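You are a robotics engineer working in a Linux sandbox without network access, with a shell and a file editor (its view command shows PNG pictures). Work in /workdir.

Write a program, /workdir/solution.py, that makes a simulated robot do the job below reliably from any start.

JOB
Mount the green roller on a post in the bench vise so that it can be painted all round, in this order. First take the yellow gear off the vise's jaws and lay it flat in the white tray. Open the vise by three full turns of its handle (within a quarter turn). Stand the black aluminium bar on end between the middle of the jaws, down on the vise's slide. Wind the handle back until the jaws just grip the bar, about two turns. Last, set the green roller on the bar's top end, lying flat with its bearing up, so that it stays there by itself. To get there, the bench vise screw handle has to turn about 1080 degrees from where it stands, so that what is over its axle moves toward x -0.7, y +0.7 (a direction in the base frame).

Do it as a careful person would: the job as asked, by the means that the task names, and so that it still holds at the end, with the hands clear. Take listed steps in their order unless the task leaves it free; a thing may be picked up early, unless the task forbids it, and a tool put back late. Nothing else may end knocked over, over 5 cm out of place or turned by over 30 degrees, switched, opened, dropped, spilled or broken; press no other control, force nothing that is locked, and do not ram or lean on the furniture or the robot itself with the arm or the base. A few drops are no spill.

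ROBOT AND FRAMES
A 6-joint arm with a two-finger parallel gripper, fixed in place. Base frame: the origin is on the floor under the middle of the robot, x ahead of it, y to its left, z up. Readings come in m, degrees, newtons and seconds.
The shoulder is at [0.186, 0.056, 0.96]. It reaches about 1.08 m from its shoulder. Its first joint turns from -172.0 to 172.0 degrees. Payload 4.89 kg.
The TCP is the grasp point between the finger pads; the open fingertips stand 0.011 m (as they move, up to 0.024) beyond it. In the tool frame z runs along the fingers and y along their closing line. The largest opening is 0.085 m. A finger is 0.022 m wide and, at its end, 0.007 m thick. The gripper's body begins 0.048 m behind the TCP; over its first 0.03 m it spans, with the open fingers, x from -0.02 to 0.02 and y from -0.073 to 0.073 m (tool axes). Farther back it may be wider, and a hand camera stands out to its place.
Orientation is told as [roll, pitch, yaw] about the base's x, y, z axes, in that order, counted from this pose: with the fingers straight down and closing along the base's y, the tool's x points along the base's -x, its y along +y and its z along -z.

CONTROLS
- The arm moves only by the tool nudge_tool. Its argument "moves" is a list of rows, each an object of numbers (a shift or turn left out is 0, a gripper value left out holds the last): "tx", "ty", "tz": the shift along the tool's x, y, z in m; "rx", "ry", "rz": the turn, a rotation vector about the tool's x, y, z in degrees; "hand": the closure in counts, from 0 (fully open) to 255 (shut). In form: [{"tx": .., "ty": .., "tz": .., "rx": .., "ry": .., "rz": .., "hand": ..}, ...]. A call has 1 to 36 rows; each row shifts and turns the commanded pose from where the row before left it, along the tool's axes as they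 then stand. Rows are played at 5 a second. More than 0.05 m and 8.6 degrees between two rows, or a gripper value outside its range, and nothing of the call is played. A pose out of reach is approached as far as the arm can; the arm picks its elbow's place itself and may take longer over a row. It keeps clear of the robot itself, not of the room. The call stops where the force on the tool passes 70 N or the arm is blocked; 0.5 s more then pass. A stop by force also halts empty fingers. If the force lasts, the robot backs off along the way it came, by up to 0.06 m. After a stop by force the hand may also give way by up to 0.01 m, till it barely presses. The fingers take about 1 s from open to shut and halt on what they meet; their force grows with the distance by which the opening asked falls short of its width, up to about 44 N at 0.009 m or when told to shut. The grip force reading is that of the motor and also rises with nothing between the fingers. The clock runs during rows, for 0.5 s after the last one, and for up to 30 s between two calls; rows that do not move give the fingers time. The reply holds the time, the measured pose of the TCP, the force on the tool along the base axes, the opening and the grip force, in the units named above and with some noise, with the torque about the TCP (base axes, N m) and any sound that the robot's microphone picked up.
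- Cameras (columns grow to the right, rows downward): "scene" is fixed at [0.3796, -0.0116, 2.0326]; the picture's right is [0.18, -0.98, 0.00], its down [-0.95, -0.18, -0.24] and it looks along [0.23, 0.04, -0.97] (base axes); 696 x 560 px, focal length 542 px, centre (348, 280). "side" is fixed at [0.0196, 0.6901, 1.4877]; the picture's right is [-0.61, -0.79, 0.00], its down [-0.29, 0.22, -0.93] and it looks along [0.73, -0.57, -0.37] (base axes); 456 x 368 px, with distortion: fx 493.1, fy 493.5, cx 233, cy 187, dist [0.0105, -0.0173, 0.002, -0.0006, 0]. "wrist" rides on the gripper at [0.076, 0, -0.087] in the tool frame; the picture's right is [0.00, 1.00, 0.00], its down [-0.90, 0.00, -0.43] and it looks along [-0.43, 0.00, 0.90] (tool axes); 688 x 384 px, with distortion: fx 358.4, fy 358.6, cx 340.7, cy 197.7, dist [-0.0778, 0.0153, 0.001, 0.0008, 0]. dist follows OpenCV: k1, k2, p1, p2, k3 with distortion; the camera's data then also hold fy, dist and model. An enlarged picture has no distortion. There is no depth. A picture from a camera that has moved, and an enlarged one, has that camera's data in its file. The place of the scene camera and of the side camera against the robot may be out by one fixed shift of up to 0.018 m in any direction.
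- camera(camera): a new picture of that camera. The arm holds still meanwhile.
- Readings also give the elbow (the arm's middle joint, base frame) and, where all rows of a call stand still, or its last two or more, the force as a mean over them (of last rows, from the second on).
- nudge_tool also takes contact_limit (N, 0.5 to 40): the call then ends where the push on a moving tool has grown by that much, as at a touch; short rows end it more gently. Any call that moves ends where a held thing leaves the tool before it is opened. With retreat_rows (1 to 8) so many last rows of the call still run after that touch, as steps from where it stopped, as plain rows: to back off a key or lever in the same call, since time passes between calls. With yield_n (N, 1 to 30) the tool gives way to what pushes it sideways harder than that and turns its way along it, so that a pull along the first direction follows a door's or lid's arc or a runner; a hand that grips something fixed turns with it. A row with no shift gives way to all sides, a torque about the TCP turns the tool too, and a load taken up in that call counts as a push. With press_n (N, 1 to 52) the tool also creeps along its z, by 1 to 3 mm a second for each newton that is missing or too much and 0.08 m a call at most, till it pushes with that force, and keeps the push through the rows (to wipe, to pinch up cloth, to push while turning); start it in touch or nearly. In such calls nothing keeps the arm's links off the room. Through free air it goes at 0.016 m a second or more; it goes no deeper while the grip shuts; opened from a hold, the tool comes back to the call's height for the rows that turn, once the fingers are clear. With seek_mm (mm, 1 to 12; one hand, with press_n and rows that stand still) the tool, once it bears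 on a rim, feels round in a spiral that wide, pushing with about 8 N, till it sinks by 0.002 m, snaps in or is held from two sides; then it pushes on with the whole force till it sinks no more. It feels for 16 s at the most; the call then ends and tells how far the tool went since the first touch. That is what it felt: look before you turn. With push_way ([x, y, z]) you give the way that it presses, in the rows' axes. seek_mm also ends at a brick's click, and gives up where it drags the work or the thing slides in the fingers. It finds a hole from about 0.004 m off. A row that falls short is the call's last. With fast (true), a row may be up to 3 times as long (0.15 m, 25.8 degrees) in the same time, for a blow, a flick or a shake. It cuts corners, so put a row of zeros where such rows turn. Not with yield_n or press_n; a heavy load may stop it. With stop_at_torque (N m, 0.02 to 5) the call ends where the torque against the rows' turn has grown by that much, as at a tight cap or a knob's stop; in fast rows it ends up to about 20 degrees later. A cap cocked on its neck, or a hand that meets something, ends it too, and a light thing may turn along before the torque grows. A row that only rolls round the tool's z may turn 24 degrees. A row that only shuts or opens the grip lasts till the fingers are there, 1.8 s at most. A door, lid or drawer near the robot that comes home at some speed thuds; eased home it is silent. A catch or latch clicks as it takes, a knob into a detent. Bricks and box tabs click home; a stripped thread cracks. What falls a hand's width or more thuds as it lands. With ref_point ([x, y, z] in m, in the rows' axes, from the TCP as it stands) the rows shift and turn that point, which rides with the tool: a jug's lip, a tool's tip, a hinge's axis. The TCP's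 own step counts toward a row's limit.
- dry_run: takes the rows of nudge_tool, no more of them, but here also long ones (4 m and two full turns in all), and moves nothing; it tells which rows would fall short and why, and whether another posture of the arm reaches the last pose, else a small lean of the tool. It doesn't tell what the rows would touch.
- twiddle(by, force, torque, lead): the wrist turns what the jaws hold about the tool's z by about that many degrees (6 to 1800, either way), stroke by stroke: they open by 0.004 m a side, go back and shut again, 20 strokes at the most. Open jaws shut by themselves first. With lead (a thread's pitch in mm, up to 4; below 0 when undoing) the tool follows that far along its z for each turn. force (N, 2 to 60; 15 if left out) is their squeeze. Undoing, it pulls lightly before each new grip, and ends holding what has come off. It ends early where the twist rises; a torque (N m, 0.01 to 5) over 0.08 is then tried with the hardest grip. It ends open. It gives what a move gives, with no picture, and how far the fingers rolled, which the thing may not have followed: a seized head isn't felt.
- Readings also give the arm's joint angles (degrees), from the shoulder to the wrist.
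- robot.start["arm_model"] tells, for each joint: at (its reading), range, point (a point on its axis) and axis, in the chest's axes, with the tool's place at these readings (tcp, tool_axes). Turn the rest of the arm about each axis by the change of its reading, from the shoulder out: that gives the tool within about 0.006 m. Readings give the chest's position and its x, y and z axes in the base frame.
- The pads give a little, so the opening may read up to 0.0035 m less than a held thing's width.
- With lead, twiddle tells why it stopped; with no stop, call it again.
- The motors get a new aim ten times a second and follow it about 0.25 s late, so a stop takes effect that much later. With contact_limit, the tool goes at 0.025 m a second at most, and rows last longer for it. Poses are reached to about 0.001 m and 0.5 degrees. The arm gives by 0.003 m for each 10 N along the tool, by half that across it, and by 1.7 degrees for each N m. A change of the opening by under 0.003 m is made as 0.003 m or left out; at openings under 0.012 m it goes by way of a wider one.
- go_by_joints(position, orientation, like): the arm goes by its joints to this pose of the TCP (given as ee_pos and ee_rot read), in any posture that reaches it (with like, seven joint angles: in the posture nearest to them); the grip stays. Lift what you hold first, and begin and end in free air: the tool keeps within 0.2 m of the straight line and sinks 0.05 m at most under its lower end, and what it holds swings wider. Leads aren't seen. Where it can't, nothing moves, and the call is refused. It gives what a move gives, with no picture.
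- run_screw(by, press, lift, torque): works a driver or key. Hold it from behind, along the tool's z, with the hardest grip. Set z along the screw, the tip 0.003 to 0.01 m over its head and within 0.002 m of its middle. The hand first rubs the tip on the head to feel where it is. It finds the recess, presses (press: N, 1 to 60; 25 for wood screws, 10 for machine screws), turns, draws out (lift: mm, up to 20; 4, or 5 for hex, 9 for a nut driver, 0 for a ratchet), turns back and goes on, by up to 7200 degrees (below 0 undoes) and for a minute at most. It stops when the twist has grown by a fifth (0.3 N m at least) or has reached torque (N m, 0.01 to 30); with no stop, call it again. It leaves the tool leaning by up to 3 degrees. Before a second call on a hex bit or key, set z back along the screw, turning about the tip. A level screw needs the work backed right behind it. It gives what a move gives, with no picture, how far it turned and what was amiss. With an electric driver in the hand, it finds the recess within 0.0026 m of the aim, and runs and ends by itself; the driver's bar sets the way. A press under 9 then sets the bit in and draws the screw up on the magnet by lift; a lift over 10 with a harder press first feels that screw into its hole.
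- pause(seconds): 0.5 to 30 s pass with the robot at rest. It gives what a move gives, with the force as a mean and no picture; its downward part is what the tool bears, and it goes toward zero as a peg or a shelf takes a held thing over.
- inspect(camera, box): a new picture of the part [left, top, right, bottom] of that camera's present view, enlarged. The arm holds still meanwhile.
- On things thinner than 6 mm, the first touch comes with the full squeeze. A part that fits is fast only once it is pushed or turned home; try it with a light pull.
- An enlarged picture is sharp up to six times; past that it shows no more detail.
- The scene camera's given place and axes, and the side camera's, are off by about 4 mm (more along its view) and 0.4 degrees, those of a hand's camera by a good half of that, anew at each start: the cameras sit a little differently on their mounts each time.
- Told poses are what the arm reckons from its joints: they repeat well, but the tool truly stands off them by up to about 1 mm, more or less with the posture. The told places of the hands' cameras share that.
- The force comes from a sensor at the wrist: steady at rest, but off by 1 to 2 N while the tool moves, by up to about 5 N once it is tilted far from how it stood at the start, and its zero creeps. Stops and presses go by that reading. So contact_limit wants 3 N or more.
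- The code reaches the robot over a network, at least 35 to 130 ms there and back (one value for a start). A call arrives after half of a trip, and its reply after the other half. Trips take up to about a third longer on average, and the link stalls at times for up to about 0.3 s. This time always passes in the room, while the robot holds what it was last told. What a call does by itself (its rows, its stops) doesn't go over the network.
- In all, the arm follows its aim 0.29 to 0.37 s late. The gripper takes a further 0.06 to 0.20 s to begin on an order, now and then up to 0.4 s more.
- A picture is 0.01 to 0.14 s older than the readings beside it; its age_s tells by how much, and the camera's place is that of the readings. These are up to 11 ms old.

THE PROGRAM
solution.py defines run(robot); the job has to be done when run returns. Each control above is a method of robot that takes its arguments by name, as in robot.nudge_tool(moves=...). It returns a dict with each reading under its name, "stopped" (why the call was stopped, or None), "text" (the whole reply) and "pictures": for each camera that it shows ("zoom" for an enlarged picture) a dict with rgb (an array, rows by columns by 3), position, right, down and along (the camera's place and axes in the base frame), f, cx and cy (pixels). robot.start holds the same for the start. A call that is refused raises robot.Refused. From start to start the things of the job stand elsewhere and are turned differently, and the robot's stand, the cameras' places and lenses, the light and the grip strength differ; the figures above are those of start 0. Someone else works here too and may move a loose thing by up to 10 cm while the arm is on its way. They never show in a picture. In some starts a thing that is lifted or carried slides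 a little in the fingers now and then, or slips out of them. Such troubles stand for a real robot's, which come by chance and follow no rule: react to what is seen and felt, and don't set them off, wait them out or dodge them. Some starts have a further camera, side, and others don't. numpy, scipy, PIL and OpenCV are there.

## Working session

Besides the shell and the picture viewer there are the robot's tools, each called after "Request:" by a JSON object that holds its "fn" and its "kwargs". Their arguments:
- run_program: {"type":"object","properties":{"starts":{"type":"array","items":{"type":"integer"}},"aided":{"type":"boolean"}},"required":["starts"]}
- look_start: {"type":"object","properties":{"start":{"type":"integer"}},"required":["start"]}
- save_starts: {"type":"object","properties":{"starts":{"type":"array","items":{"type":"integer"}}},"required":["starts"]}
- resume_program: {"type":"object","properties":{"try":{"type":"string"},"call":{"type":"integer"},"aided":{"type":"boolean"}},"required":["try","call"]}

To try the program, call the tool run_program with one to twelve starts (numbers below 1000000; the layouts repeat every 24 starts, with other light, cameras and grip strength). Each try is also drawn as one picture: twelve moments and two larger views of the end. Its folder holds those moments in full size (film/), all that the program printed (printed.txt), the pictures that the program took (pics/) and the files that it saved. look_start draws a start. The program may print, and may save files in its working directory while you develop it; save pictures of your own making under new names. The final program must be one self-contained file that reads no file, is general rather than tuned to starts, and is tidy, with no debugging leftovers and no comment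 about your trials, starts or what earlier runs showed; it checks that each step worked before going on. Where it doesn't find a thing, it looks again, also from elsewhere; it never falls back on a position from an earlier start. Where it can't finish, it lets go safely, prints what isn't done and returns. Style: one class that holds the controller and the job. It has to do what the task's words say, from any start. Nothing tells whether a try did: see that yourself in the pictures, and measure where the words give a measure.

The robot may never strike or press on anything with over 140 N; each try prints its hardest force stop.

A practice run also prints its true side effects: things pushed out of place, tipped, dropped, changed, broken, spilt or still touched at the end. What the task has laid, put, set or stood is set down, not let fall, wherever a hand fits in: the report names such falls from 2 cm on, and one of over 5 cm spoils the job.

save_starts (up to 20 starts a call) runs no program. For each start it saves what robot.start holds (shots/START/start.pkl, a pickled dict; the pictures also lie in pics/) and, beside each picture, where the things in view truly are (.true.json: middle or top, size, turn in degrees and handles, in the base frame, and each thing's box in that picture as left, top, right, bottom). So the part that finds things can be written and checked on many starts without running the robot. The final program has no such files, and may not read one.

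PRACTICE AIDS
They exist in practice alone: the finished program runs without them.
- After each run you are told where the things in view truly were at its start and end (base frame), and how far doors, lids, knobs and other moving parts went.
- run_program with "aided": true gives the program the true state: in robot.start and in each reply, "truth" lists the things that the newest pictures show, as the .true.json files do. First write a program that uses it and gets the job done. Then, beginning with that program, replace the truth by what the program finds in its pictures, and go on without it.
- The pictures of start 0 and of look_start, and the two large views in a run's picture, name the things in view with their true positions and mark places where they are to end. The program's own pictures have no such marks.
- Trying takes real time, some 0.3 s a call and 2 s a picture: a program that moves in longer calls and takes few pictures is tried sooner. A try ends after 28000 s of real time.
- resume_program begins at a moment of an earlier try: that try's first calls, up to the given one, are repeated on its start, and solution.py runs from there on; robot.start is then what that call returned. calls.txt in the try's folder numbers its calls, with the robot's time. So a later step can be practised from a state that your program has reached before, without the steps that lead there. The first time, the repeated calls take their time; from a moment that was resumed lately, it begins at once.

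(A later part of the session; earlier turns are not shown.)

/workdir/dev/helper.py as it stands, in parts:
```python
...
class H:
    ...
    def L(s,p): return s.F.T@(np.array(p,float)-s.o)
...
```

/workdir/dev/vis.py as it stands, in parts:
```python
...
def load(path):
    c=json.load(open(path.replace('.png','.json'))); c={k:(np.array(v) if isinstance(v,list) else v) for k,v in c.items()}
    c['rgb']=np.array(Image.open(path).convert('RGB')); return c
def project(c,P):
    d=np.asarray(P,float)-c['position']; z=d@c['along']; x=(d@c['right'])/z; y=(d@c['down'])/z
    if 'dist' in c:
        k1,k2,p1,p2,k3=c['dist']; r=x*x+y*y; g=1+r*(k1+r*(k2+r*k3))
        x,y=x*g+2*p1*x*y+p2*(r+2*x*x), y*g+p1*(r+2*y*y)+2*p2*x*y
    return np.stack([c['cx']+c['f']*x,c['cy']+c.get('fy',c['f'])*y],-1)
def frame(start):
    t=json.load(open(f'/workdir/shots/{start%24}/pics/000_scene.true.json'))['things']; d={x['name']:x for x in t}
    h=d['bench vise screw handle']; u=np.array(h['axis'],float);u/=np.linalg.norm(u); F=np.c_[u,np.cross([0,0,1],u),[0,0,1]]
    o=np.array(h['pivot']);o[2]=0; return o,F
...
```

View /workdir/v/a.png

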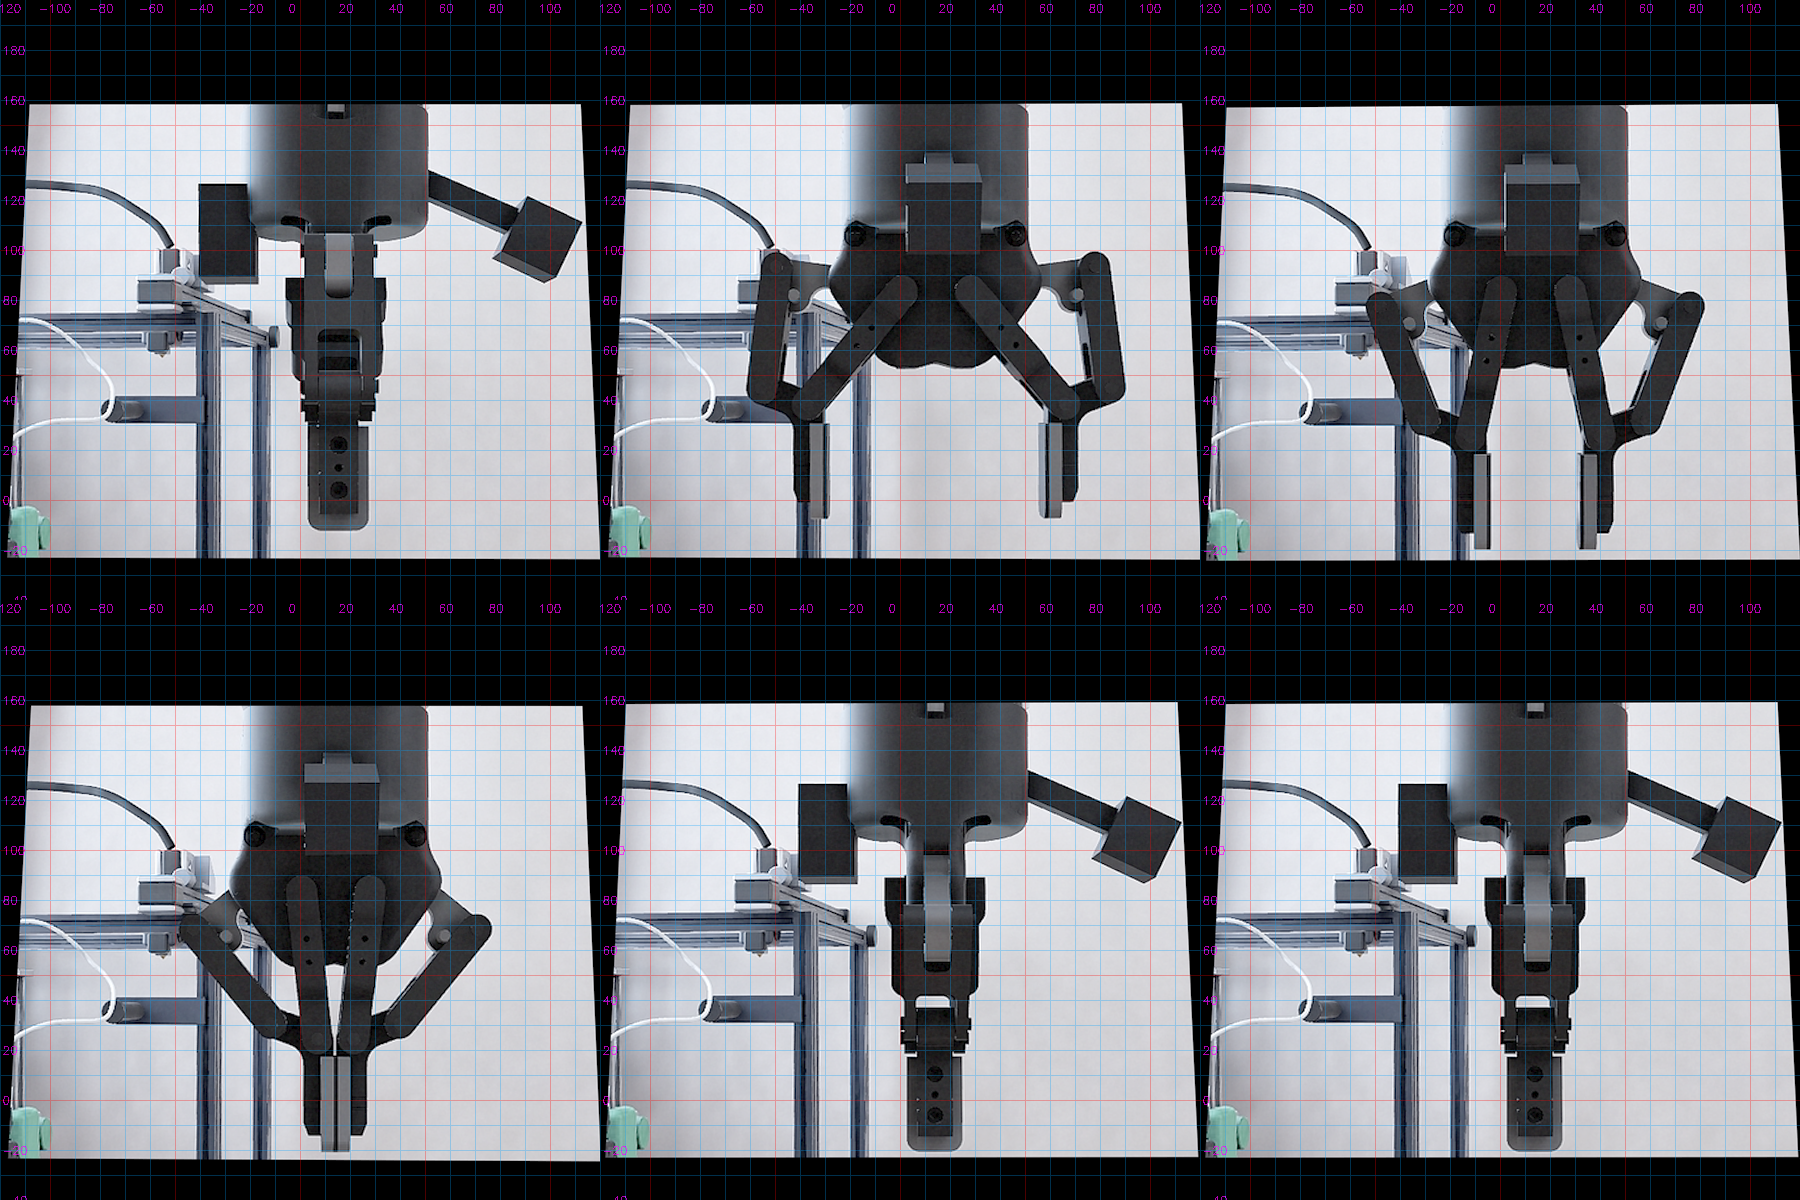

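View /workdir/runs/004_start7/film.png

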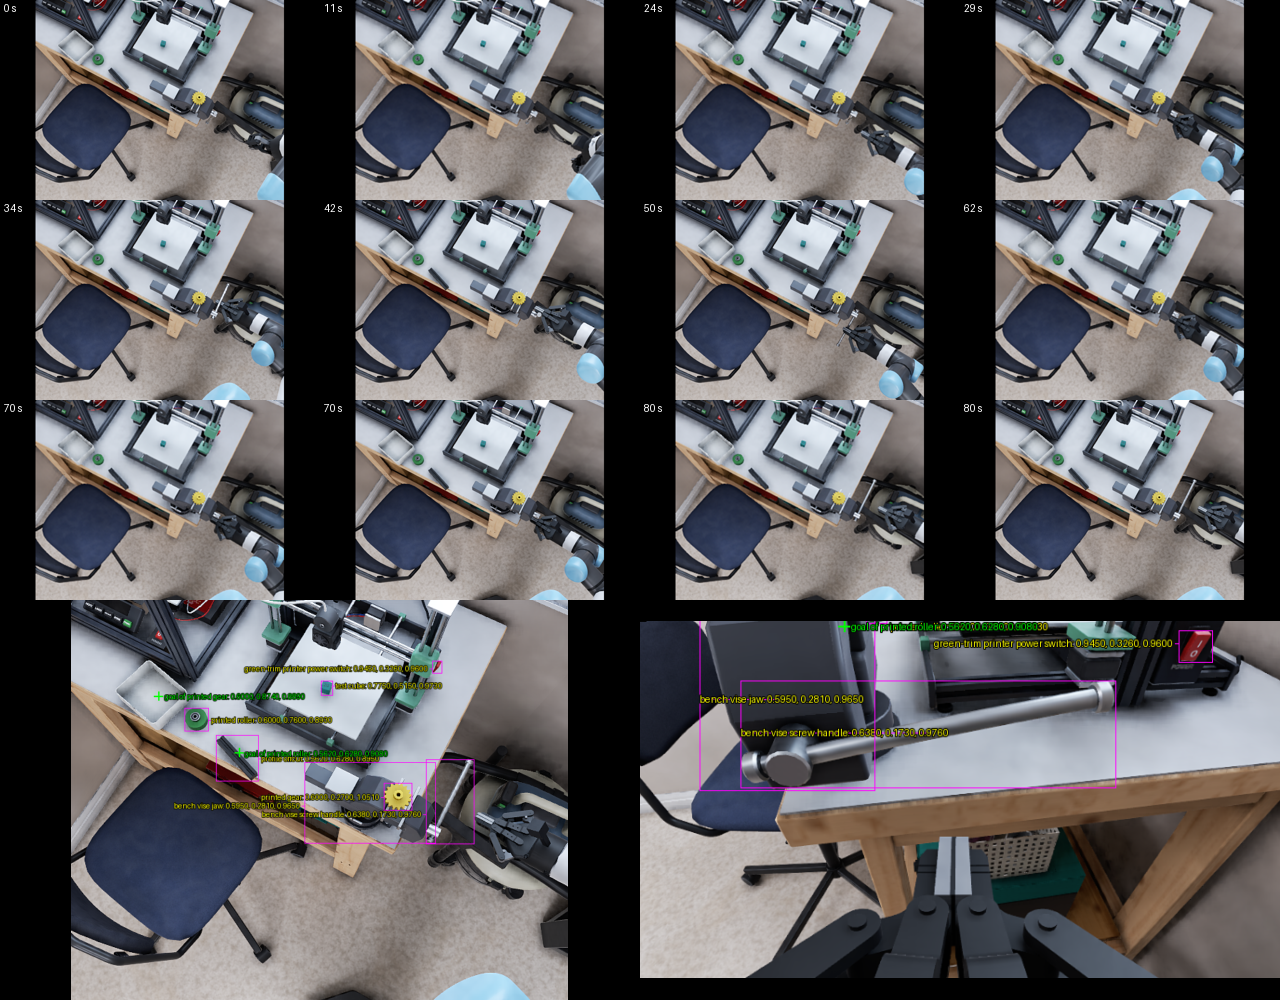

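```bash
cd /workdir; cat > dev/tri.py <<'E'
import sys; sys.path.insert(0,'dev')
from vis import *
np.set_printoptions(precision=4,suppress=True)
def ray(c,uv):
    x=np.array([(uv[0]-c['cx'])/c['f'],(uv[1]-c['cy'])/c.get('fy',c['f'])])
    if 'dist' in c: x=cv2.undistortPoints(x.reshape(1,1,2),np.eye(3),c['dist']).ravel()
    d=c['along']+x[0]*c['right']+x[1]*c['down']; return d/np.linalg.norm(d)
def tri(obs,base=False):
    A=np.zeros((3,3));b=np.zeros(3);L=[]
    for path,st,uv in obs:
        c=load(path);o,F=frame(st)
        if base: o=np.zeros(3);F=np.eye(3)
        p=F.T@(c['position']-o); d=F.T@ray(c,uv); M=np.eye(3)-np.outer(d,d); A+=M;b+=M@p;L.append((M,p))
    X=np.linalg.solve(A,b); return X,[round(float(np.linalg.norm(M@(X-p))),4) for M,p in L]
def onz(path,st,uv,z,base=False):
    c=load(path);o,F=frame(st)
    if base: o=np.zeros(3);F=np.eye(3)
    p=F.T@(c['position']-o); d=F.T@ray(c,uv); return p+d*(z-p[2])/d[2]
if __name__=='__main__':
    S=lambda i:f'shots/{i}/pics/000_scene.png'; D=lambda i:f'shots/{i}/pics/000_side.png'
    k=1.3
    print('chair near corner',tri([(S(2),2,((1345-905)/k,135/k)),(S(13),13,(462/k,(800-728)/k)),(S(0),0,(160/k,425/k)),(S(17),17,((1190-905)/k,(975-728)/k))]))
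    print('chair far corner',tri([(S(2),2,((1556-905)/k,125/k)),(S(13),13,(690/k,(750-728)/k)),(S(0),0,(68/k,240/k)),(S(17),17,((1265-905)/k,(763-728)/k))]))
    print('chair top',tri([(S(2),2,((1450-905)/k,114/k)),(D(7),7,((1065-912)/2,412/2))]))
    print('mast foot',onz(S(2),2,((1033-905)/k,105/k),0.80,True),onz(S(17),17,((1090-905)/k,(1392-728)/k),0.80,True))
    for s,uv in ((2,((1020-905)/k,245/k)),(2,((1215-905)/k,215/k)),(17,((1145-905)/k,(1222-728)/k)),(17,((1098-905)/k,(1448-728)/k))): print(onz(S(s),s,uv,0.8,True))
E
python3 dev/tri.py; python3 -c "
from PIL import Image
W=Image.new('RGB',(3*688,3*384))
for j,x in enumerate((3,7,10,13,17,24,27,30,34)): W.paste(Image.open(f'runs/003_start9/pics/{x:03d}_zoom.png'),((j%3)*688,(j//3)*384))
W.save('v/a.png')"
```

```text
chair near corner (array([-0.4208, -0.5293,  0.8649]), [0.0256, 0.0147, 0.0261, 0.0157])
chair far corner (array([-0.7881, -0.4832,  0.881 ]), [0.0132, 0.007, 0.0181, 0.0154])
chair top (array([-0.6046, -0.5179,  0.9492]), [0.0088, 0.0088])
mast foot [-0.0984 -0.1653  0.8   ] [-0.0703 -0.2091  0.8   ]
[ 0.1717 -0.2065  0.8   ]
[0.1731 0.1356 0.8   ]
[ 0.1744 -0.2304  0.8   ]
[-0.1392 -0.2384  0.8   ]
```

View /workdir/v/a.png

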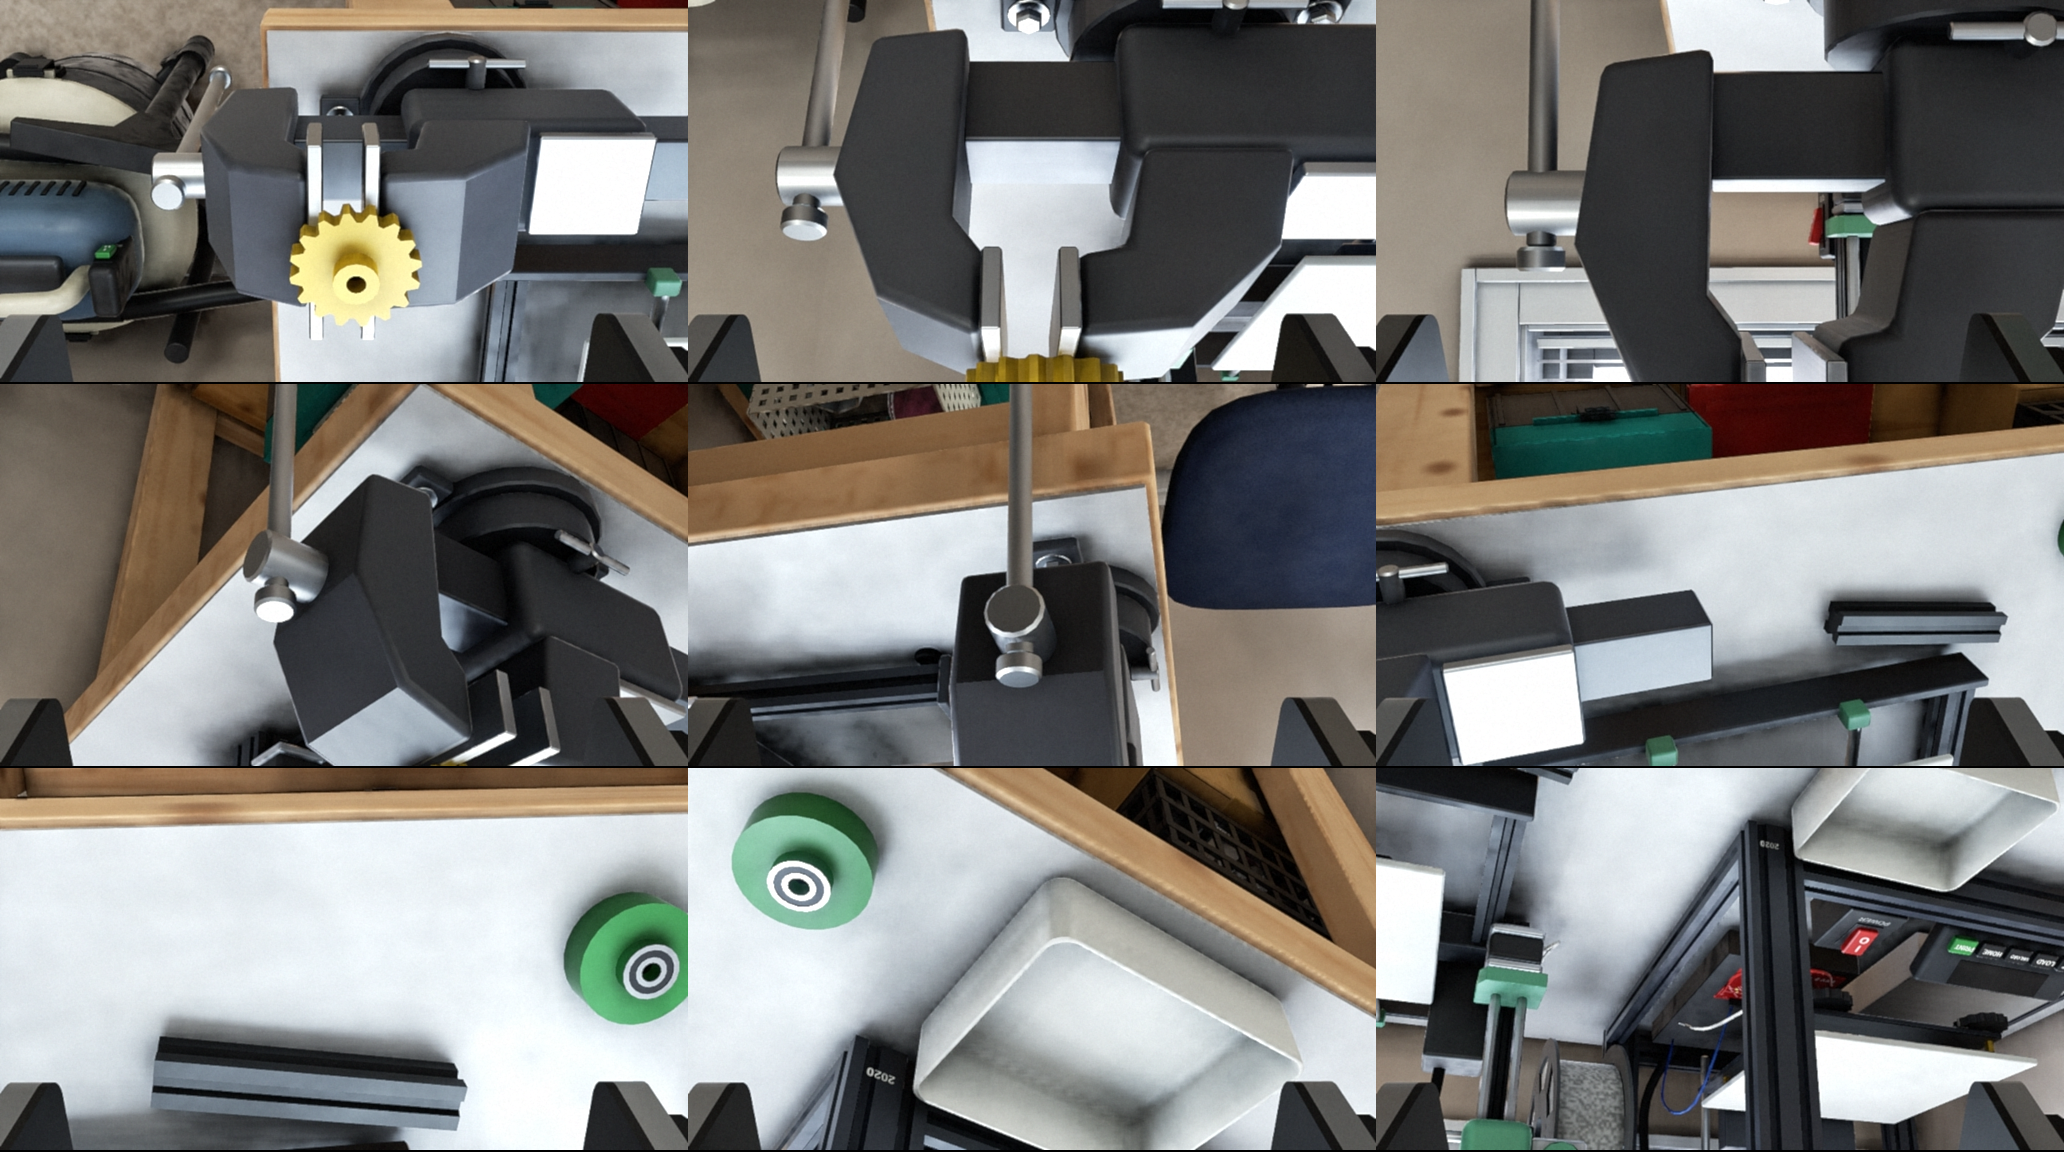

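Request:
{"fn": "save_starts", "kwargs": {"starts": [24,25,26,27,28,29,30,31,32,33,43,67,1003,1004,1005,1006,1007,1008,1009,1010]}}

```text
shots/24: start.pkl, pics/000_scene.true.json, pics/000_wrist.true.json, pics/000_side.true.json
shots/25: start.pkl, pics/000_scene.true.json, pics/000_wrist.true.json, pics/000_side.true.json
shots/26: start.pkl, pics/000_scene.true.json, pics/000_wrist.true.json, pics/000_side.true.json
shots/27: start.pkl, pics/000_scene.true.json, pics/000_wrist.true.json, pics/000_side.true.json
shots/28: start.pkl, pics/000_scene.true.json, pics/000_wrist.true.json, pics/000_side.true.json
shots/29: start.pkl, pics/000_scene.true.json, pics/000_wrist.true.json, pics/000_side.true.json
shots/30: start.pkl, pics/000_scene.true.json, pics/000_wrist.true.json, pics/000_side.true.json
shots/31: start.pkl, pics/000_scene.true.json, pics/000_wrist.true.json, pics/000_side.true.json
shots/32: start.pkl, pics/000_scene.true.json, pics/000_wrist.true.json, pics/000_side.true.json
shots/33: start.pkl, pics/000_scene.true.json, pics/000_wrist.true.json, pics/000_side.true.json
shots/43: start.pkl, pics/000_scene.true.json, pics/000_wrist.true.json, pics/000_side.true.json
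shots/67: start.pkl, pics/000_scene.true.json, pics/000_wrist.true.json, pics/000_side.true.json
shots/1003: start.pkl, pics/000_scene.true.json, pics/000_wrist.true.json, pics/000_side.true.json
shots/1004: start.pkl, pics/000_scene.true.json, pics/000_wrist.true.json, pics/000_side.true.json
shots/1005: start.pkl, pics/000_scene.true.json, pics/000_wrist.true.json, pics/000_side.true.json
shots/1006: start.pkl, pics/000_scene.true.json, pics/000_wrist.true.json, pics/000_side.true.json
shots/1007: start.pkl, pics/000_scene.true.json, pics/000_wrist.true.json, pics/000_side.true.json
shots/1008: start.pkl, pics/000_scene.true.json, pics/000_wrist.true.json, pics/000_side.true.json
shots/1009: start.pkl, pics/000_scene.true.json, pics/000_wrist.true.json, pics/000_side.true.json
shots/1010: start.pkl, pics/000_scene.true.json, pics/000_wrist.true.json, pics/000_side.true.json
```

```bash
cd /workdir; cat > dev/s3.py <<'E'
import pickle, json, numpy as np
for i in (0,24,1008,1,25,1009,2,26,1010,19,43,67,1003,20,1004):
    s=pickle.load(open(f'shots/{i}/start.pkl','rb'))
    d={x['name']:x for x in json.load(open(f'shots/{i}/pics/000_scene.true.json'))['things']}
    print(i,i%24,s['ee_pos'],list(s['pictures']),s['pictures']['scene']['position'],d['printed gear']['centre'],d['flake tray']['top'],d['flake tray']['yaw'],d['profile offcut']['centre'],d['profile offcut']['yaw'],d['printed roller']['centre'])
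E
python3 dev/s3.py; cat > dev/t2.py <<'E'
from tri import *
Z=lambda k:f'runs/003_start9/pics/{k:03d}_zoom.png'; Wr=lambda k:f'runs/003_start9/pics/{k:03d}_wrist.png'
def T(n,*o): print(n,*tri([(p,9,uv) for p,uv in o]))
T('printer plate bottom-left',(Z(24),(1963-1376,654-384)),(Z(34),(1532-1376,817-768)))
T('printer plate top-left',(Z(24),(1988-1376,680-384)),(Wr(26),(1067-688,1073-768)))
T('printer plate bottom-left2',(Z(24),(1963-1376,654-384)),(Wr(26),(1063-688,1048-768)))
T('tail top front',(Z(24),(1712-1376,625-384)),(Wr(26),(788-688,1007-768)),(Wr(2),(543,169)))
T('tail top back',(Z(24),(1712-1376,679-384)),(Wr(26),(761-688,1042-768)),(Wr(2),(540,195)))
T('tail bottom front',(Z(24),(1693-1376,591-384)),(Wr(26),(776-688,969-768)),(Wr(2),(530,157)))
T('anvil a',(Z(3),(657,138)),(Z(24),(1573-1376,655-384)))
T('anvil b',(Z(3),(640,235)),(Z(24),(1585-1376,742-384)))
T('anvil c',(Z(3),(541,137)),(Z(24),(1446-1376,672-384)))
T('anvil d',(Z(3),(529,234)),(Z(24),(1464-1376,765-384)))
T('tray rim a',(Z(30),(1055-688,940-768)),(Wr(26),(1290-688,920-768)))
T('tray rim b',(Z(30),(917-688,1090-768)),(Z(34),(1795-1376,850-768)))
T('tray rim c',(Z(30),(1300-688,1068-768)),(Z(34),(2058-1376,810-768)))
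T('tray base a',(Z(30),(1060-688,878-768)),(Wr(26),(1267-688,906-768)))
T('bearing top',(Z(30),(798-688,885-768)),(Z(27),(651,971-768)))
T('plate fixed near top outer',(Z(3),(381,145)),(Z(7),(1080-688,326)),(Z(13),(559,750-384)))
T('plate moving near top outer',(Z(3),(307,143)),(Z(7),(981-688,326)),(Z(13),(509,733-384)))
T('plate moving near bottom outer',(Z(3),(308,123)),(Z(7),(984-688,247)),(Z(13),(499,671-384)))
T('hub face',(Z(13),(257,552-384)),(Z(17),(1015-688,608-384)))
T('gear hole',(Z(3),(356,284)),(Wr(19),(1759-1376,660-384)))
T('slide near top at jaw',(Z(7),(967-688,141)),(Z(10),(1713-1376,180)))
T('slide far top at jaw',(Z(7),(971-688,184)),(Z(10),(1713-1376,192)))
E
cd dev; sed -i "s#'runs/#'/workdir/runs/#g" t2.py; python3 t2.py
```

```text
0 0 [0.3487, -0.3212, 1.3042] ['scene', 'wrist', 'side'] [ 0.3796 -0.0116  2.0326] [0.615, -0.092, 1.051] [1.05, 0.336, 0.889] -45.0 [0.867, 0.181, 0.895] -162.0 [0.962, 0.255, 0.893]
24 0 [0.4388, 0.1816, 1.2593] ['scene', 'wrist', 'side'] [0.4061 0.0965 2.0144] [0.615, -0.092, 1.051] [1.05, 0.336, 0.889] -45.0 [0.867, 0.181, 0.895] -162.0 [0.962, 0.255, 0.893]
1008 0 [0.4718, -0.0475, 1.2576] ['scene', 'wrist', 'side'] [0.8517 0.0225 2.044 ] [0.615, -0.092, 1.051] [1.05, 0.336, 0.889] -45.0 [0.867, 0.181, 0.895] -162.0 [0.962, 0.255, 0.893]
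1 1 [0.3044, -0.2415, 1.3248] ['scene', 'wrist', 'side'] [ 0.3897 -0.0993  1.9615] [0.32, -0.6, 1.051] [0.93, -0.605, 0.889] -90.0 [0.587, -0.613, 0.895] 138.0 [0.81, -0.6, 0.893]
25 1 [0.288, -0.2597, 1.3339] ['scene', 'wrist', 'side'] [ 0.3544 -0.3218  2.0119] [0.32, -0.6, 1.051] [0.93, -0.605, 0.889] -90.0 [0.587, -0.613, 0.895] 138.0 [0.81, -0.6, 0.893]
1009 1 [0.4641, -0.0971, 1.2384] ['scene', 'wrist', 'side'] [ 0.3877 -0.2263  2.0373] [0.32, -0.6, 1.051] [0.93, -0.605, 0.889] -90.0 [0.587, -0.613, 0.895] 138.0 [0.81, -0.6, 0.893]
2 2 [0.338, 0.1903, 1.2978] ['scene', 'wrist', 'side'] [0.751  0.2909 1.9803] [0.65, 0.02, 1.051] [0.648, 0.714, 0.889] 148.0 [0.648, 0.325, 0.895] 77.0 [0.65, 0.51, 0.893]
26 2 [0.3869, -0.0241, 1.3251] ['scene', 'wrist', 'side'] [ 0.4208 -0.0173  1.9402] [0.65, 0.02, 1.051] [0.648, 0.714, 0.889] 148.0 [0.648, 0.325, 0.895] 77.0 [0.65, 0.51, 0.893]
1010 2 [0.3554, 0.1564, 1.3353] ['scene', 'wrist', 'side'] [0.3772 0.0179 1.9573] [0.65, 0.02, 1.051] [0.648, 0.714, 0.889] 148.0 [0.648, 0.325, 0.895] 77.0 [0.65, 0.51, 0.893]
19 19 [0.5074, 0.0776, 1.2292] ['scene', 'wrist', 'side'] [ 0.3264 -0.5735  2.0868] [0.27, -0.8, 1.051] [0.964, -0.796, 0.889] -65.0 [0.635, -0.776, 0.895] -139.0 [0.76, -0.8, 0.893]
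43 19 [0.076, -0.4682, 1.2149] ['scene', 'wrist', 'side'] [ 0.29   -0.5952  2.0034] [0.27, -0.8, 1.051] [0.964, -0.796, 0.889] -65.0 [0.635, -0.776, 0.895] -139.0 [0.76, -0.8, 0.893]
67 19 [0.2656, -0.2826, 1.2796] ['scene', 'wrist', 'side'] [ 0.3259 -0.5639  2.0235] [0.27, -0.8, 1.051] [0.964, -0.796, 0.889] -65.0 [0.635, -0.776, 0.895] -139.0 [0.76, -0.8, 0.893]
1003 19 [-0.008, -0.4741, 1.2152] ['scene', 'wrist', 'side'] [ 0.268  -0.504   2.0393] [0.27, -0.8, 1.051] [0.964, -0.796, 0.889] -65.0 [0.635, -0.776, 0.895] -139.0 [0.76, -0.8, 0.893]
20 20 [0.3492, -0.1698, 1.3047] ['scene', 'wrist', 'side'] [ 0.3683 -0.2272  2.0238] [0.42, -0.45, 1.051] [1.048, -0.438, 0.889] -97.0 [0.76, -0.425, 0.895] 42.0 [0.91, -0.45, 0.893]
1004 20 [0.123, -0.4579, 1.2151] ['scene', 'wrist', 'side'] [ 0.5815 -0.0643  2.0139] [0.42, -0.45, 1.051] [1.048, -0.438, 0.889] -97.0 [0.76, -0.425, 0.895] 42.0 [0.91, -0.45, 0.893]
printer plate bottom-left [-0.4728  0.076   0.9148] [0.0122, 0.0122]
printer plate top-left [-0.4771  0.0821  0.9227] [0.0012, 0.0012]
printer plate bottom-left2 [-0.4813  0.0842  0.8876] [0.0001, 0.0001]
tail top front [-0.2917 -0.0023  0.9405] [0.0028, 0.0057, 0.0056]
tail top back [-0.2833  0.0144  0.9619] [0.0006, 0.0009, 0.0009]
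tail bottom front [-0.2824 -0.0167  0.927 ] [0.0005, 0.0002, 0.0003]
anvil a [-0.216  -0.0254  0.9814] [0.0009, 0.0009]
anvil b [-0.2179  0.0252  0.9788] [0.0002, 0.0002]
anvil c [-0.1646 -0.0237  0.9766] [0.0011, 0.0011]
anvil d [-0.1644  0.0262  0.9773] [0.0004, 0.0004]
tray rim a [-0.6495 -0.0346  0.9185] [0.002, 0.002]
tray rim b [-0.6568  0.0867  0.9032] [0.0001, 0.0001]
tray rim c [-0.7606 -0.0404  0.9326] [0.0006, 0.0006]
tray base a [-0.6488 -0.0404  0.8911] [0.0006, 0.0006]
bearing top [-0.5667  0.0033  0.9062] [0.001, 0.001]
plate fixed near top outer [-0.086  -0.0445  1.0387] [0.0009, 0.0002, 0.001]
plate moving near top outer [-0.059  -0.046   1.0398] [0.0007, 0.0007, 0.0008]
plate moving near bottom outer [-0.0588 -0.0455  1.0163] [0.0008, 0.0008, 0.0004]
hub face [0.0163 0.0002 0.9678] [0.0007, 0.0007]
gear hole [-0.0771  0.0057  1.0558] [0.0005, 0.0005]
slide near top at jaw [-0.0504 -0.0159  0.963 ] [0.0003, 0.0003]
slide far top at jaw [-0.0501  0.0146  0.9637] [0.0001, 0.0001]
```

```bash
cd /workdir; cat > dev/dims.py <<'E'
import sys; sys.path.insert(0,'/workdir/dev')
from vis import *
from scipy.optimize import least_squares
from scipy.spatial.transform import Rotation as Rot
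from scipy.ndimage import map_coordinates, gaussian_filter
np.set_printoptions(precision=4,suppress=True)
D0=dict(f0=-0.086,f1=-0.081,m0=-0.064,m1=-0.059,pw=0.045,pz=1.041,a0=-0.217,a1=-0.165,aw=0.025,az=0.979,t0=-0.283,tw=0.016,tz=0.964,tb=0.927,
 bv=-0.053,bu=-0.025,pv=0.084,pu=-0.481,pz0=0.888,pz1=0.925,tv=0.087,tu=-0.624,hu=0.005,
 ra=0.066,rb=0.056,rz=0.925,ba=0.064,bb=0.054,tx=-0.712,ty=0.016)
def segs(d):
    g=type('g',(),d); S=[]
    def add(a,b,n,pol,name): S.append((np.array(a),np.array(b),np.array(n,float),pol,name))
    for u,n in ((g.f0,-1),(g.f1,1),(g.m0,-1),(g.m1,1)): add((u,-0.042,g.pz),(u,-0.024,g.pz),(n,0,0),-1,'pl')
    add((g.a0,-g.aw+.004,g.az),(g.a0,g.aw-.004,g.az),(-1,0,0),-1,'an'); add((g.a1,-g.aw+.004,g.az),(g.a1,g.aw-.004,g.az),(1,0,0),-1,'an')
    add((g.a0+.004,g.aw,g.az),(g.a1-.004,g.aw,g.az),(0,1,0),-1,'an'); add((g.a0+.004,-g.aw,g.az),(g.a1-.004,-g.aw,g.az),(0,-1,0),-1,'an')
    add((g.t0,-.012,g.tz),(g.t0,.012,g.tz),(-1,0,0),1,'t'); add((g.t0+.004,g.tw,g.tz),(-0.24,g.tw,g.tz),(0,1,0),1,'t'); add((g.t0+.004,-g.tw,g.tb),(-0.225,-g.tw,g.tb),(0,-1,0),1,'t')
    add((g.t0+.004,-g.tw,g.tz),(-0.225,-g.tw,g.tz),(0,-1,0),-1,'t')
    add((-0.9,g.bv,.885),(-0.03,g.bv,.885),(0,-1,0),-1,'b'); add((g.bu,0.1,.885),(g.bu,0.5,.885),(1,0,0),-1,'b'); add((g.bu,-0.05,.885),(g.bu,-0.03,.885),(1,0,0),-1,'b')
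    add((g.pu+.005,g.pv,g.pz0),(-0.3,g.pv,g.pz0),(0,-1,0),1,'p')
    add((g.pu,g.pv,g.pz0+.004),(g.pu,g.pv,g.pz1-.004),(-1,0,0),1,'p')
    for s in (-1,1):
        add((g.tx-.05,g.ty+s*g.rb,g.rz),(g.tx+.05,g.ty+s*g.rb,g.rz),(0,s,0),2,'rim'); add((g.tx+s*g.ra,g.ty-.04,g.rz),(g.tx+s*g.ra,g.ty+.04,g.rz),(s,0,0),2,'rim')
    return S
o,F=frame(9)
files=[f'/workdir/runs/003_start9/pics/{k:03d}_wrist.png' for k in (2,6,12,16,19,23,26,29,33)]+[f'/workdir/runs/003_start9/pics/{k:03d}_zoom.png' for k in (3,24,27,30,34)]
C=[load(f) for f in files]
for c in C: c['g']=gaussian_filter(c['rgb'].astype(float).mean(2),0.7)
names=list(D0)
def cam(c,x):
    A=np.c_[c['right'],c['down'],c['along']]; B=A@Rot.from_rotvec(x[3:6]).as_matrix()
    return dict(c,position=c['position']+A@x[:3],right=B[:,0],down=B[:,1],along=B[:,2],cx=c['cx']-.5,cy=c['cy']-.5)
def pts(x):
    S=segs(dict(zip(names,x[9:]))); n=[max(4,int(np.linalg.norm(b-a)/0.008)) for a,b,*_ in segs(D0)]
    P=np.vstack([np.linspace(s[0],s[1],k) for s,k in zip(S,n)]); T=np.vstack([[(s[1]-s[0])/np.linalg.norm(s[1]-s[0])]*k for s,k in zip(S,n)]); N=np.vstack([[s[2]]*k for s,k in zip(S,n)]); pol=np.concatenate([[s[3]]*k for s,k in zip(S,n)])
    Fr=F@Rot.from_rotvec([0,0,x[8]]).as_matrix()
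    return o+[x[6],x[7],0]+P@Fr.T,T@Fr.T,N@Fr.T,pol
x=np.r_[np.zeros(9),list(D0.values())]; x0=x.copy(); sig=np.r_[[.002]*3,[.004]*3,.0005,.0005,.001,[.003]*len(D0)]
for it,w in enumerate((.005,.004,.003,.002,.0015)):
    P,T,N,pol=pts(x); M=[]
    for c in C:
        k=cam(c,x); z=(P-k['position'])@k['along']; uv=project(k,P); t=project(k,P+T*1e-3)-uv; t/=np.linalg.norm(t,axis=1)[:,None]; n=t[:,::-1]*[1,-1]
        n*=np.sign(((project(k,P+N*1e-3)-uv)*n).sum(1))[:,None]
        h,wd=c['g'].shape; ok=(z>.05)&(z<.55)&(uv[:,0]>8)&(uv[:,0]<wd-8)&(uv[:,1]>8)&(uv[:,1]<h-8)&(np.linalg.norm(P-k['position'],axis=1)<1.6*z)
        s=np.linspace(-1,1,41)[None]*np.maximum(w*c['f']/np.abs(z),1.5)[:,None]; Q=uv[:,None]+s[...,None]*n[:,None]
        I=lambda d:map_coordinates(c['g'],[Q[...,1]+d*n[:,1:],Q[...,0]+d*n[:,:1]],order=1)
        e=np.where(pol[:,None]==2,2*I(0)-I(2.5)-I(-2.5),(I(.7)-I(-.7))*pol[:,None]); j=e.argmax(1); r=np.arange(len(j)); ok&=(e[r,j]>12)&(j>0)&(j<40)
        M.append((ok,Q[r,j],n,z/c['f']))
    def res(x):
        P=pts(x)[0]
        return np.concatenate([((project(cam(c,x),P[ok])-q[ok])*n[ok]).sum(1)*s[ok]/.0005 for c,(ok,q,n,s) in zip(C,M)]+[(x-x0)/sig])
    r=least_squares(res,x,loss='cauchy',x_scale=sig); x=r.x
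    print(it,np.median(abs(r.fun)),x[:9])
print({n:round(v,4) for n,v in zip(names,x[9:])})
ims=[]
for c,(ok,q,n,s) in zip(C,M):
    im=cv2.resize(c['rgb'],(688,384)) if c['rgb'].shape[0]==384 else np.pad(c['rgb'],((0,384-c['rgb'].shape[0]),(0,0),(0,0))); im=im.copy()
    for p in project(cam(c,x),pts(x)[0][ok]): cv2.circle(im,(int(p[0]*8),int(p[1]*8)),8,(255,0,0),-1,cv2.LINE_AA,3)
    ims.append(im)
ims=[ims[i] for i in (0,4,5,6,7,8,9,10,12)]
Image.fromarray(np.vstack([np.hstack(ims[i:i+3]) for i in (0,3,6)])).save('/workdir/v/a.png')
E
python3 dev/dims.py
```

```text
0 0.5599841904278509 [ 0.0016 -0.0008 -0.0017 -0.001   0.0022  0.0022 -0.      0.0018 -0.0001]
1 0.5281651951921232 [ 0.0013 -0.0006 -0.0017 -0.0011  0.0033  0.0023  0.      0.0015 -0.0003]
2 0.5456718428423134 [ 0.0011  0.0005 -0.002  -0.0009  0.0037  0.0024  0.      0.0007 -0.0004]
3 0.4838890276802973 [ 0.0011  0.0008 -0.0022 -0.001   0.0033  0.0023  0.      0.0004 -0.0003]
4 0.47773229709915543 [ 0.001   0.0008 -0.0021 -0.001   0.0033  0.0023  0.0001  0.0004 -0.0003]
{'f0': np.float64(-0.088), 'f1': np.float64(-0.0825), 'm0': np.float64(-0.0659), 'm1': np.float64(-0.0604), 'pw': np.float64(0.045), 'pz': np.float64(1.0411), 'a0': np.float64(-0.218), 'a1': np.float64(-0.1652), 'aw': np.float64(0.0253), 'az': np.float64(0.9826), 't0': np.float64(-0.2838), 'tw': np.float64(0.0167), 'tz': np.float64(0.9651), 'tb': np.float64(0.93), 'bv': np.float64(-0.0506), 'bu': np.float64(-0.0331), 'pv': np.float64(0.0825), 'pu': np.float64(-0.4812), 'pz0': np.float64(0.8915), 'pz1': np.float64(0.925), 'tv': np.float64(0.087), 'tu': np.float64(-0.624), 'hu': np.float64(0.005), 'ra': np.float64(0.0637), 'rb': np.float64(0.0535), 'rz': np.float64(0.924), 'ba': np.float64(0.064), 'bb': np.float64(0.054), 'tx': np.float64(-0.7114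), 'ty': np.float64(0.0153)}
```

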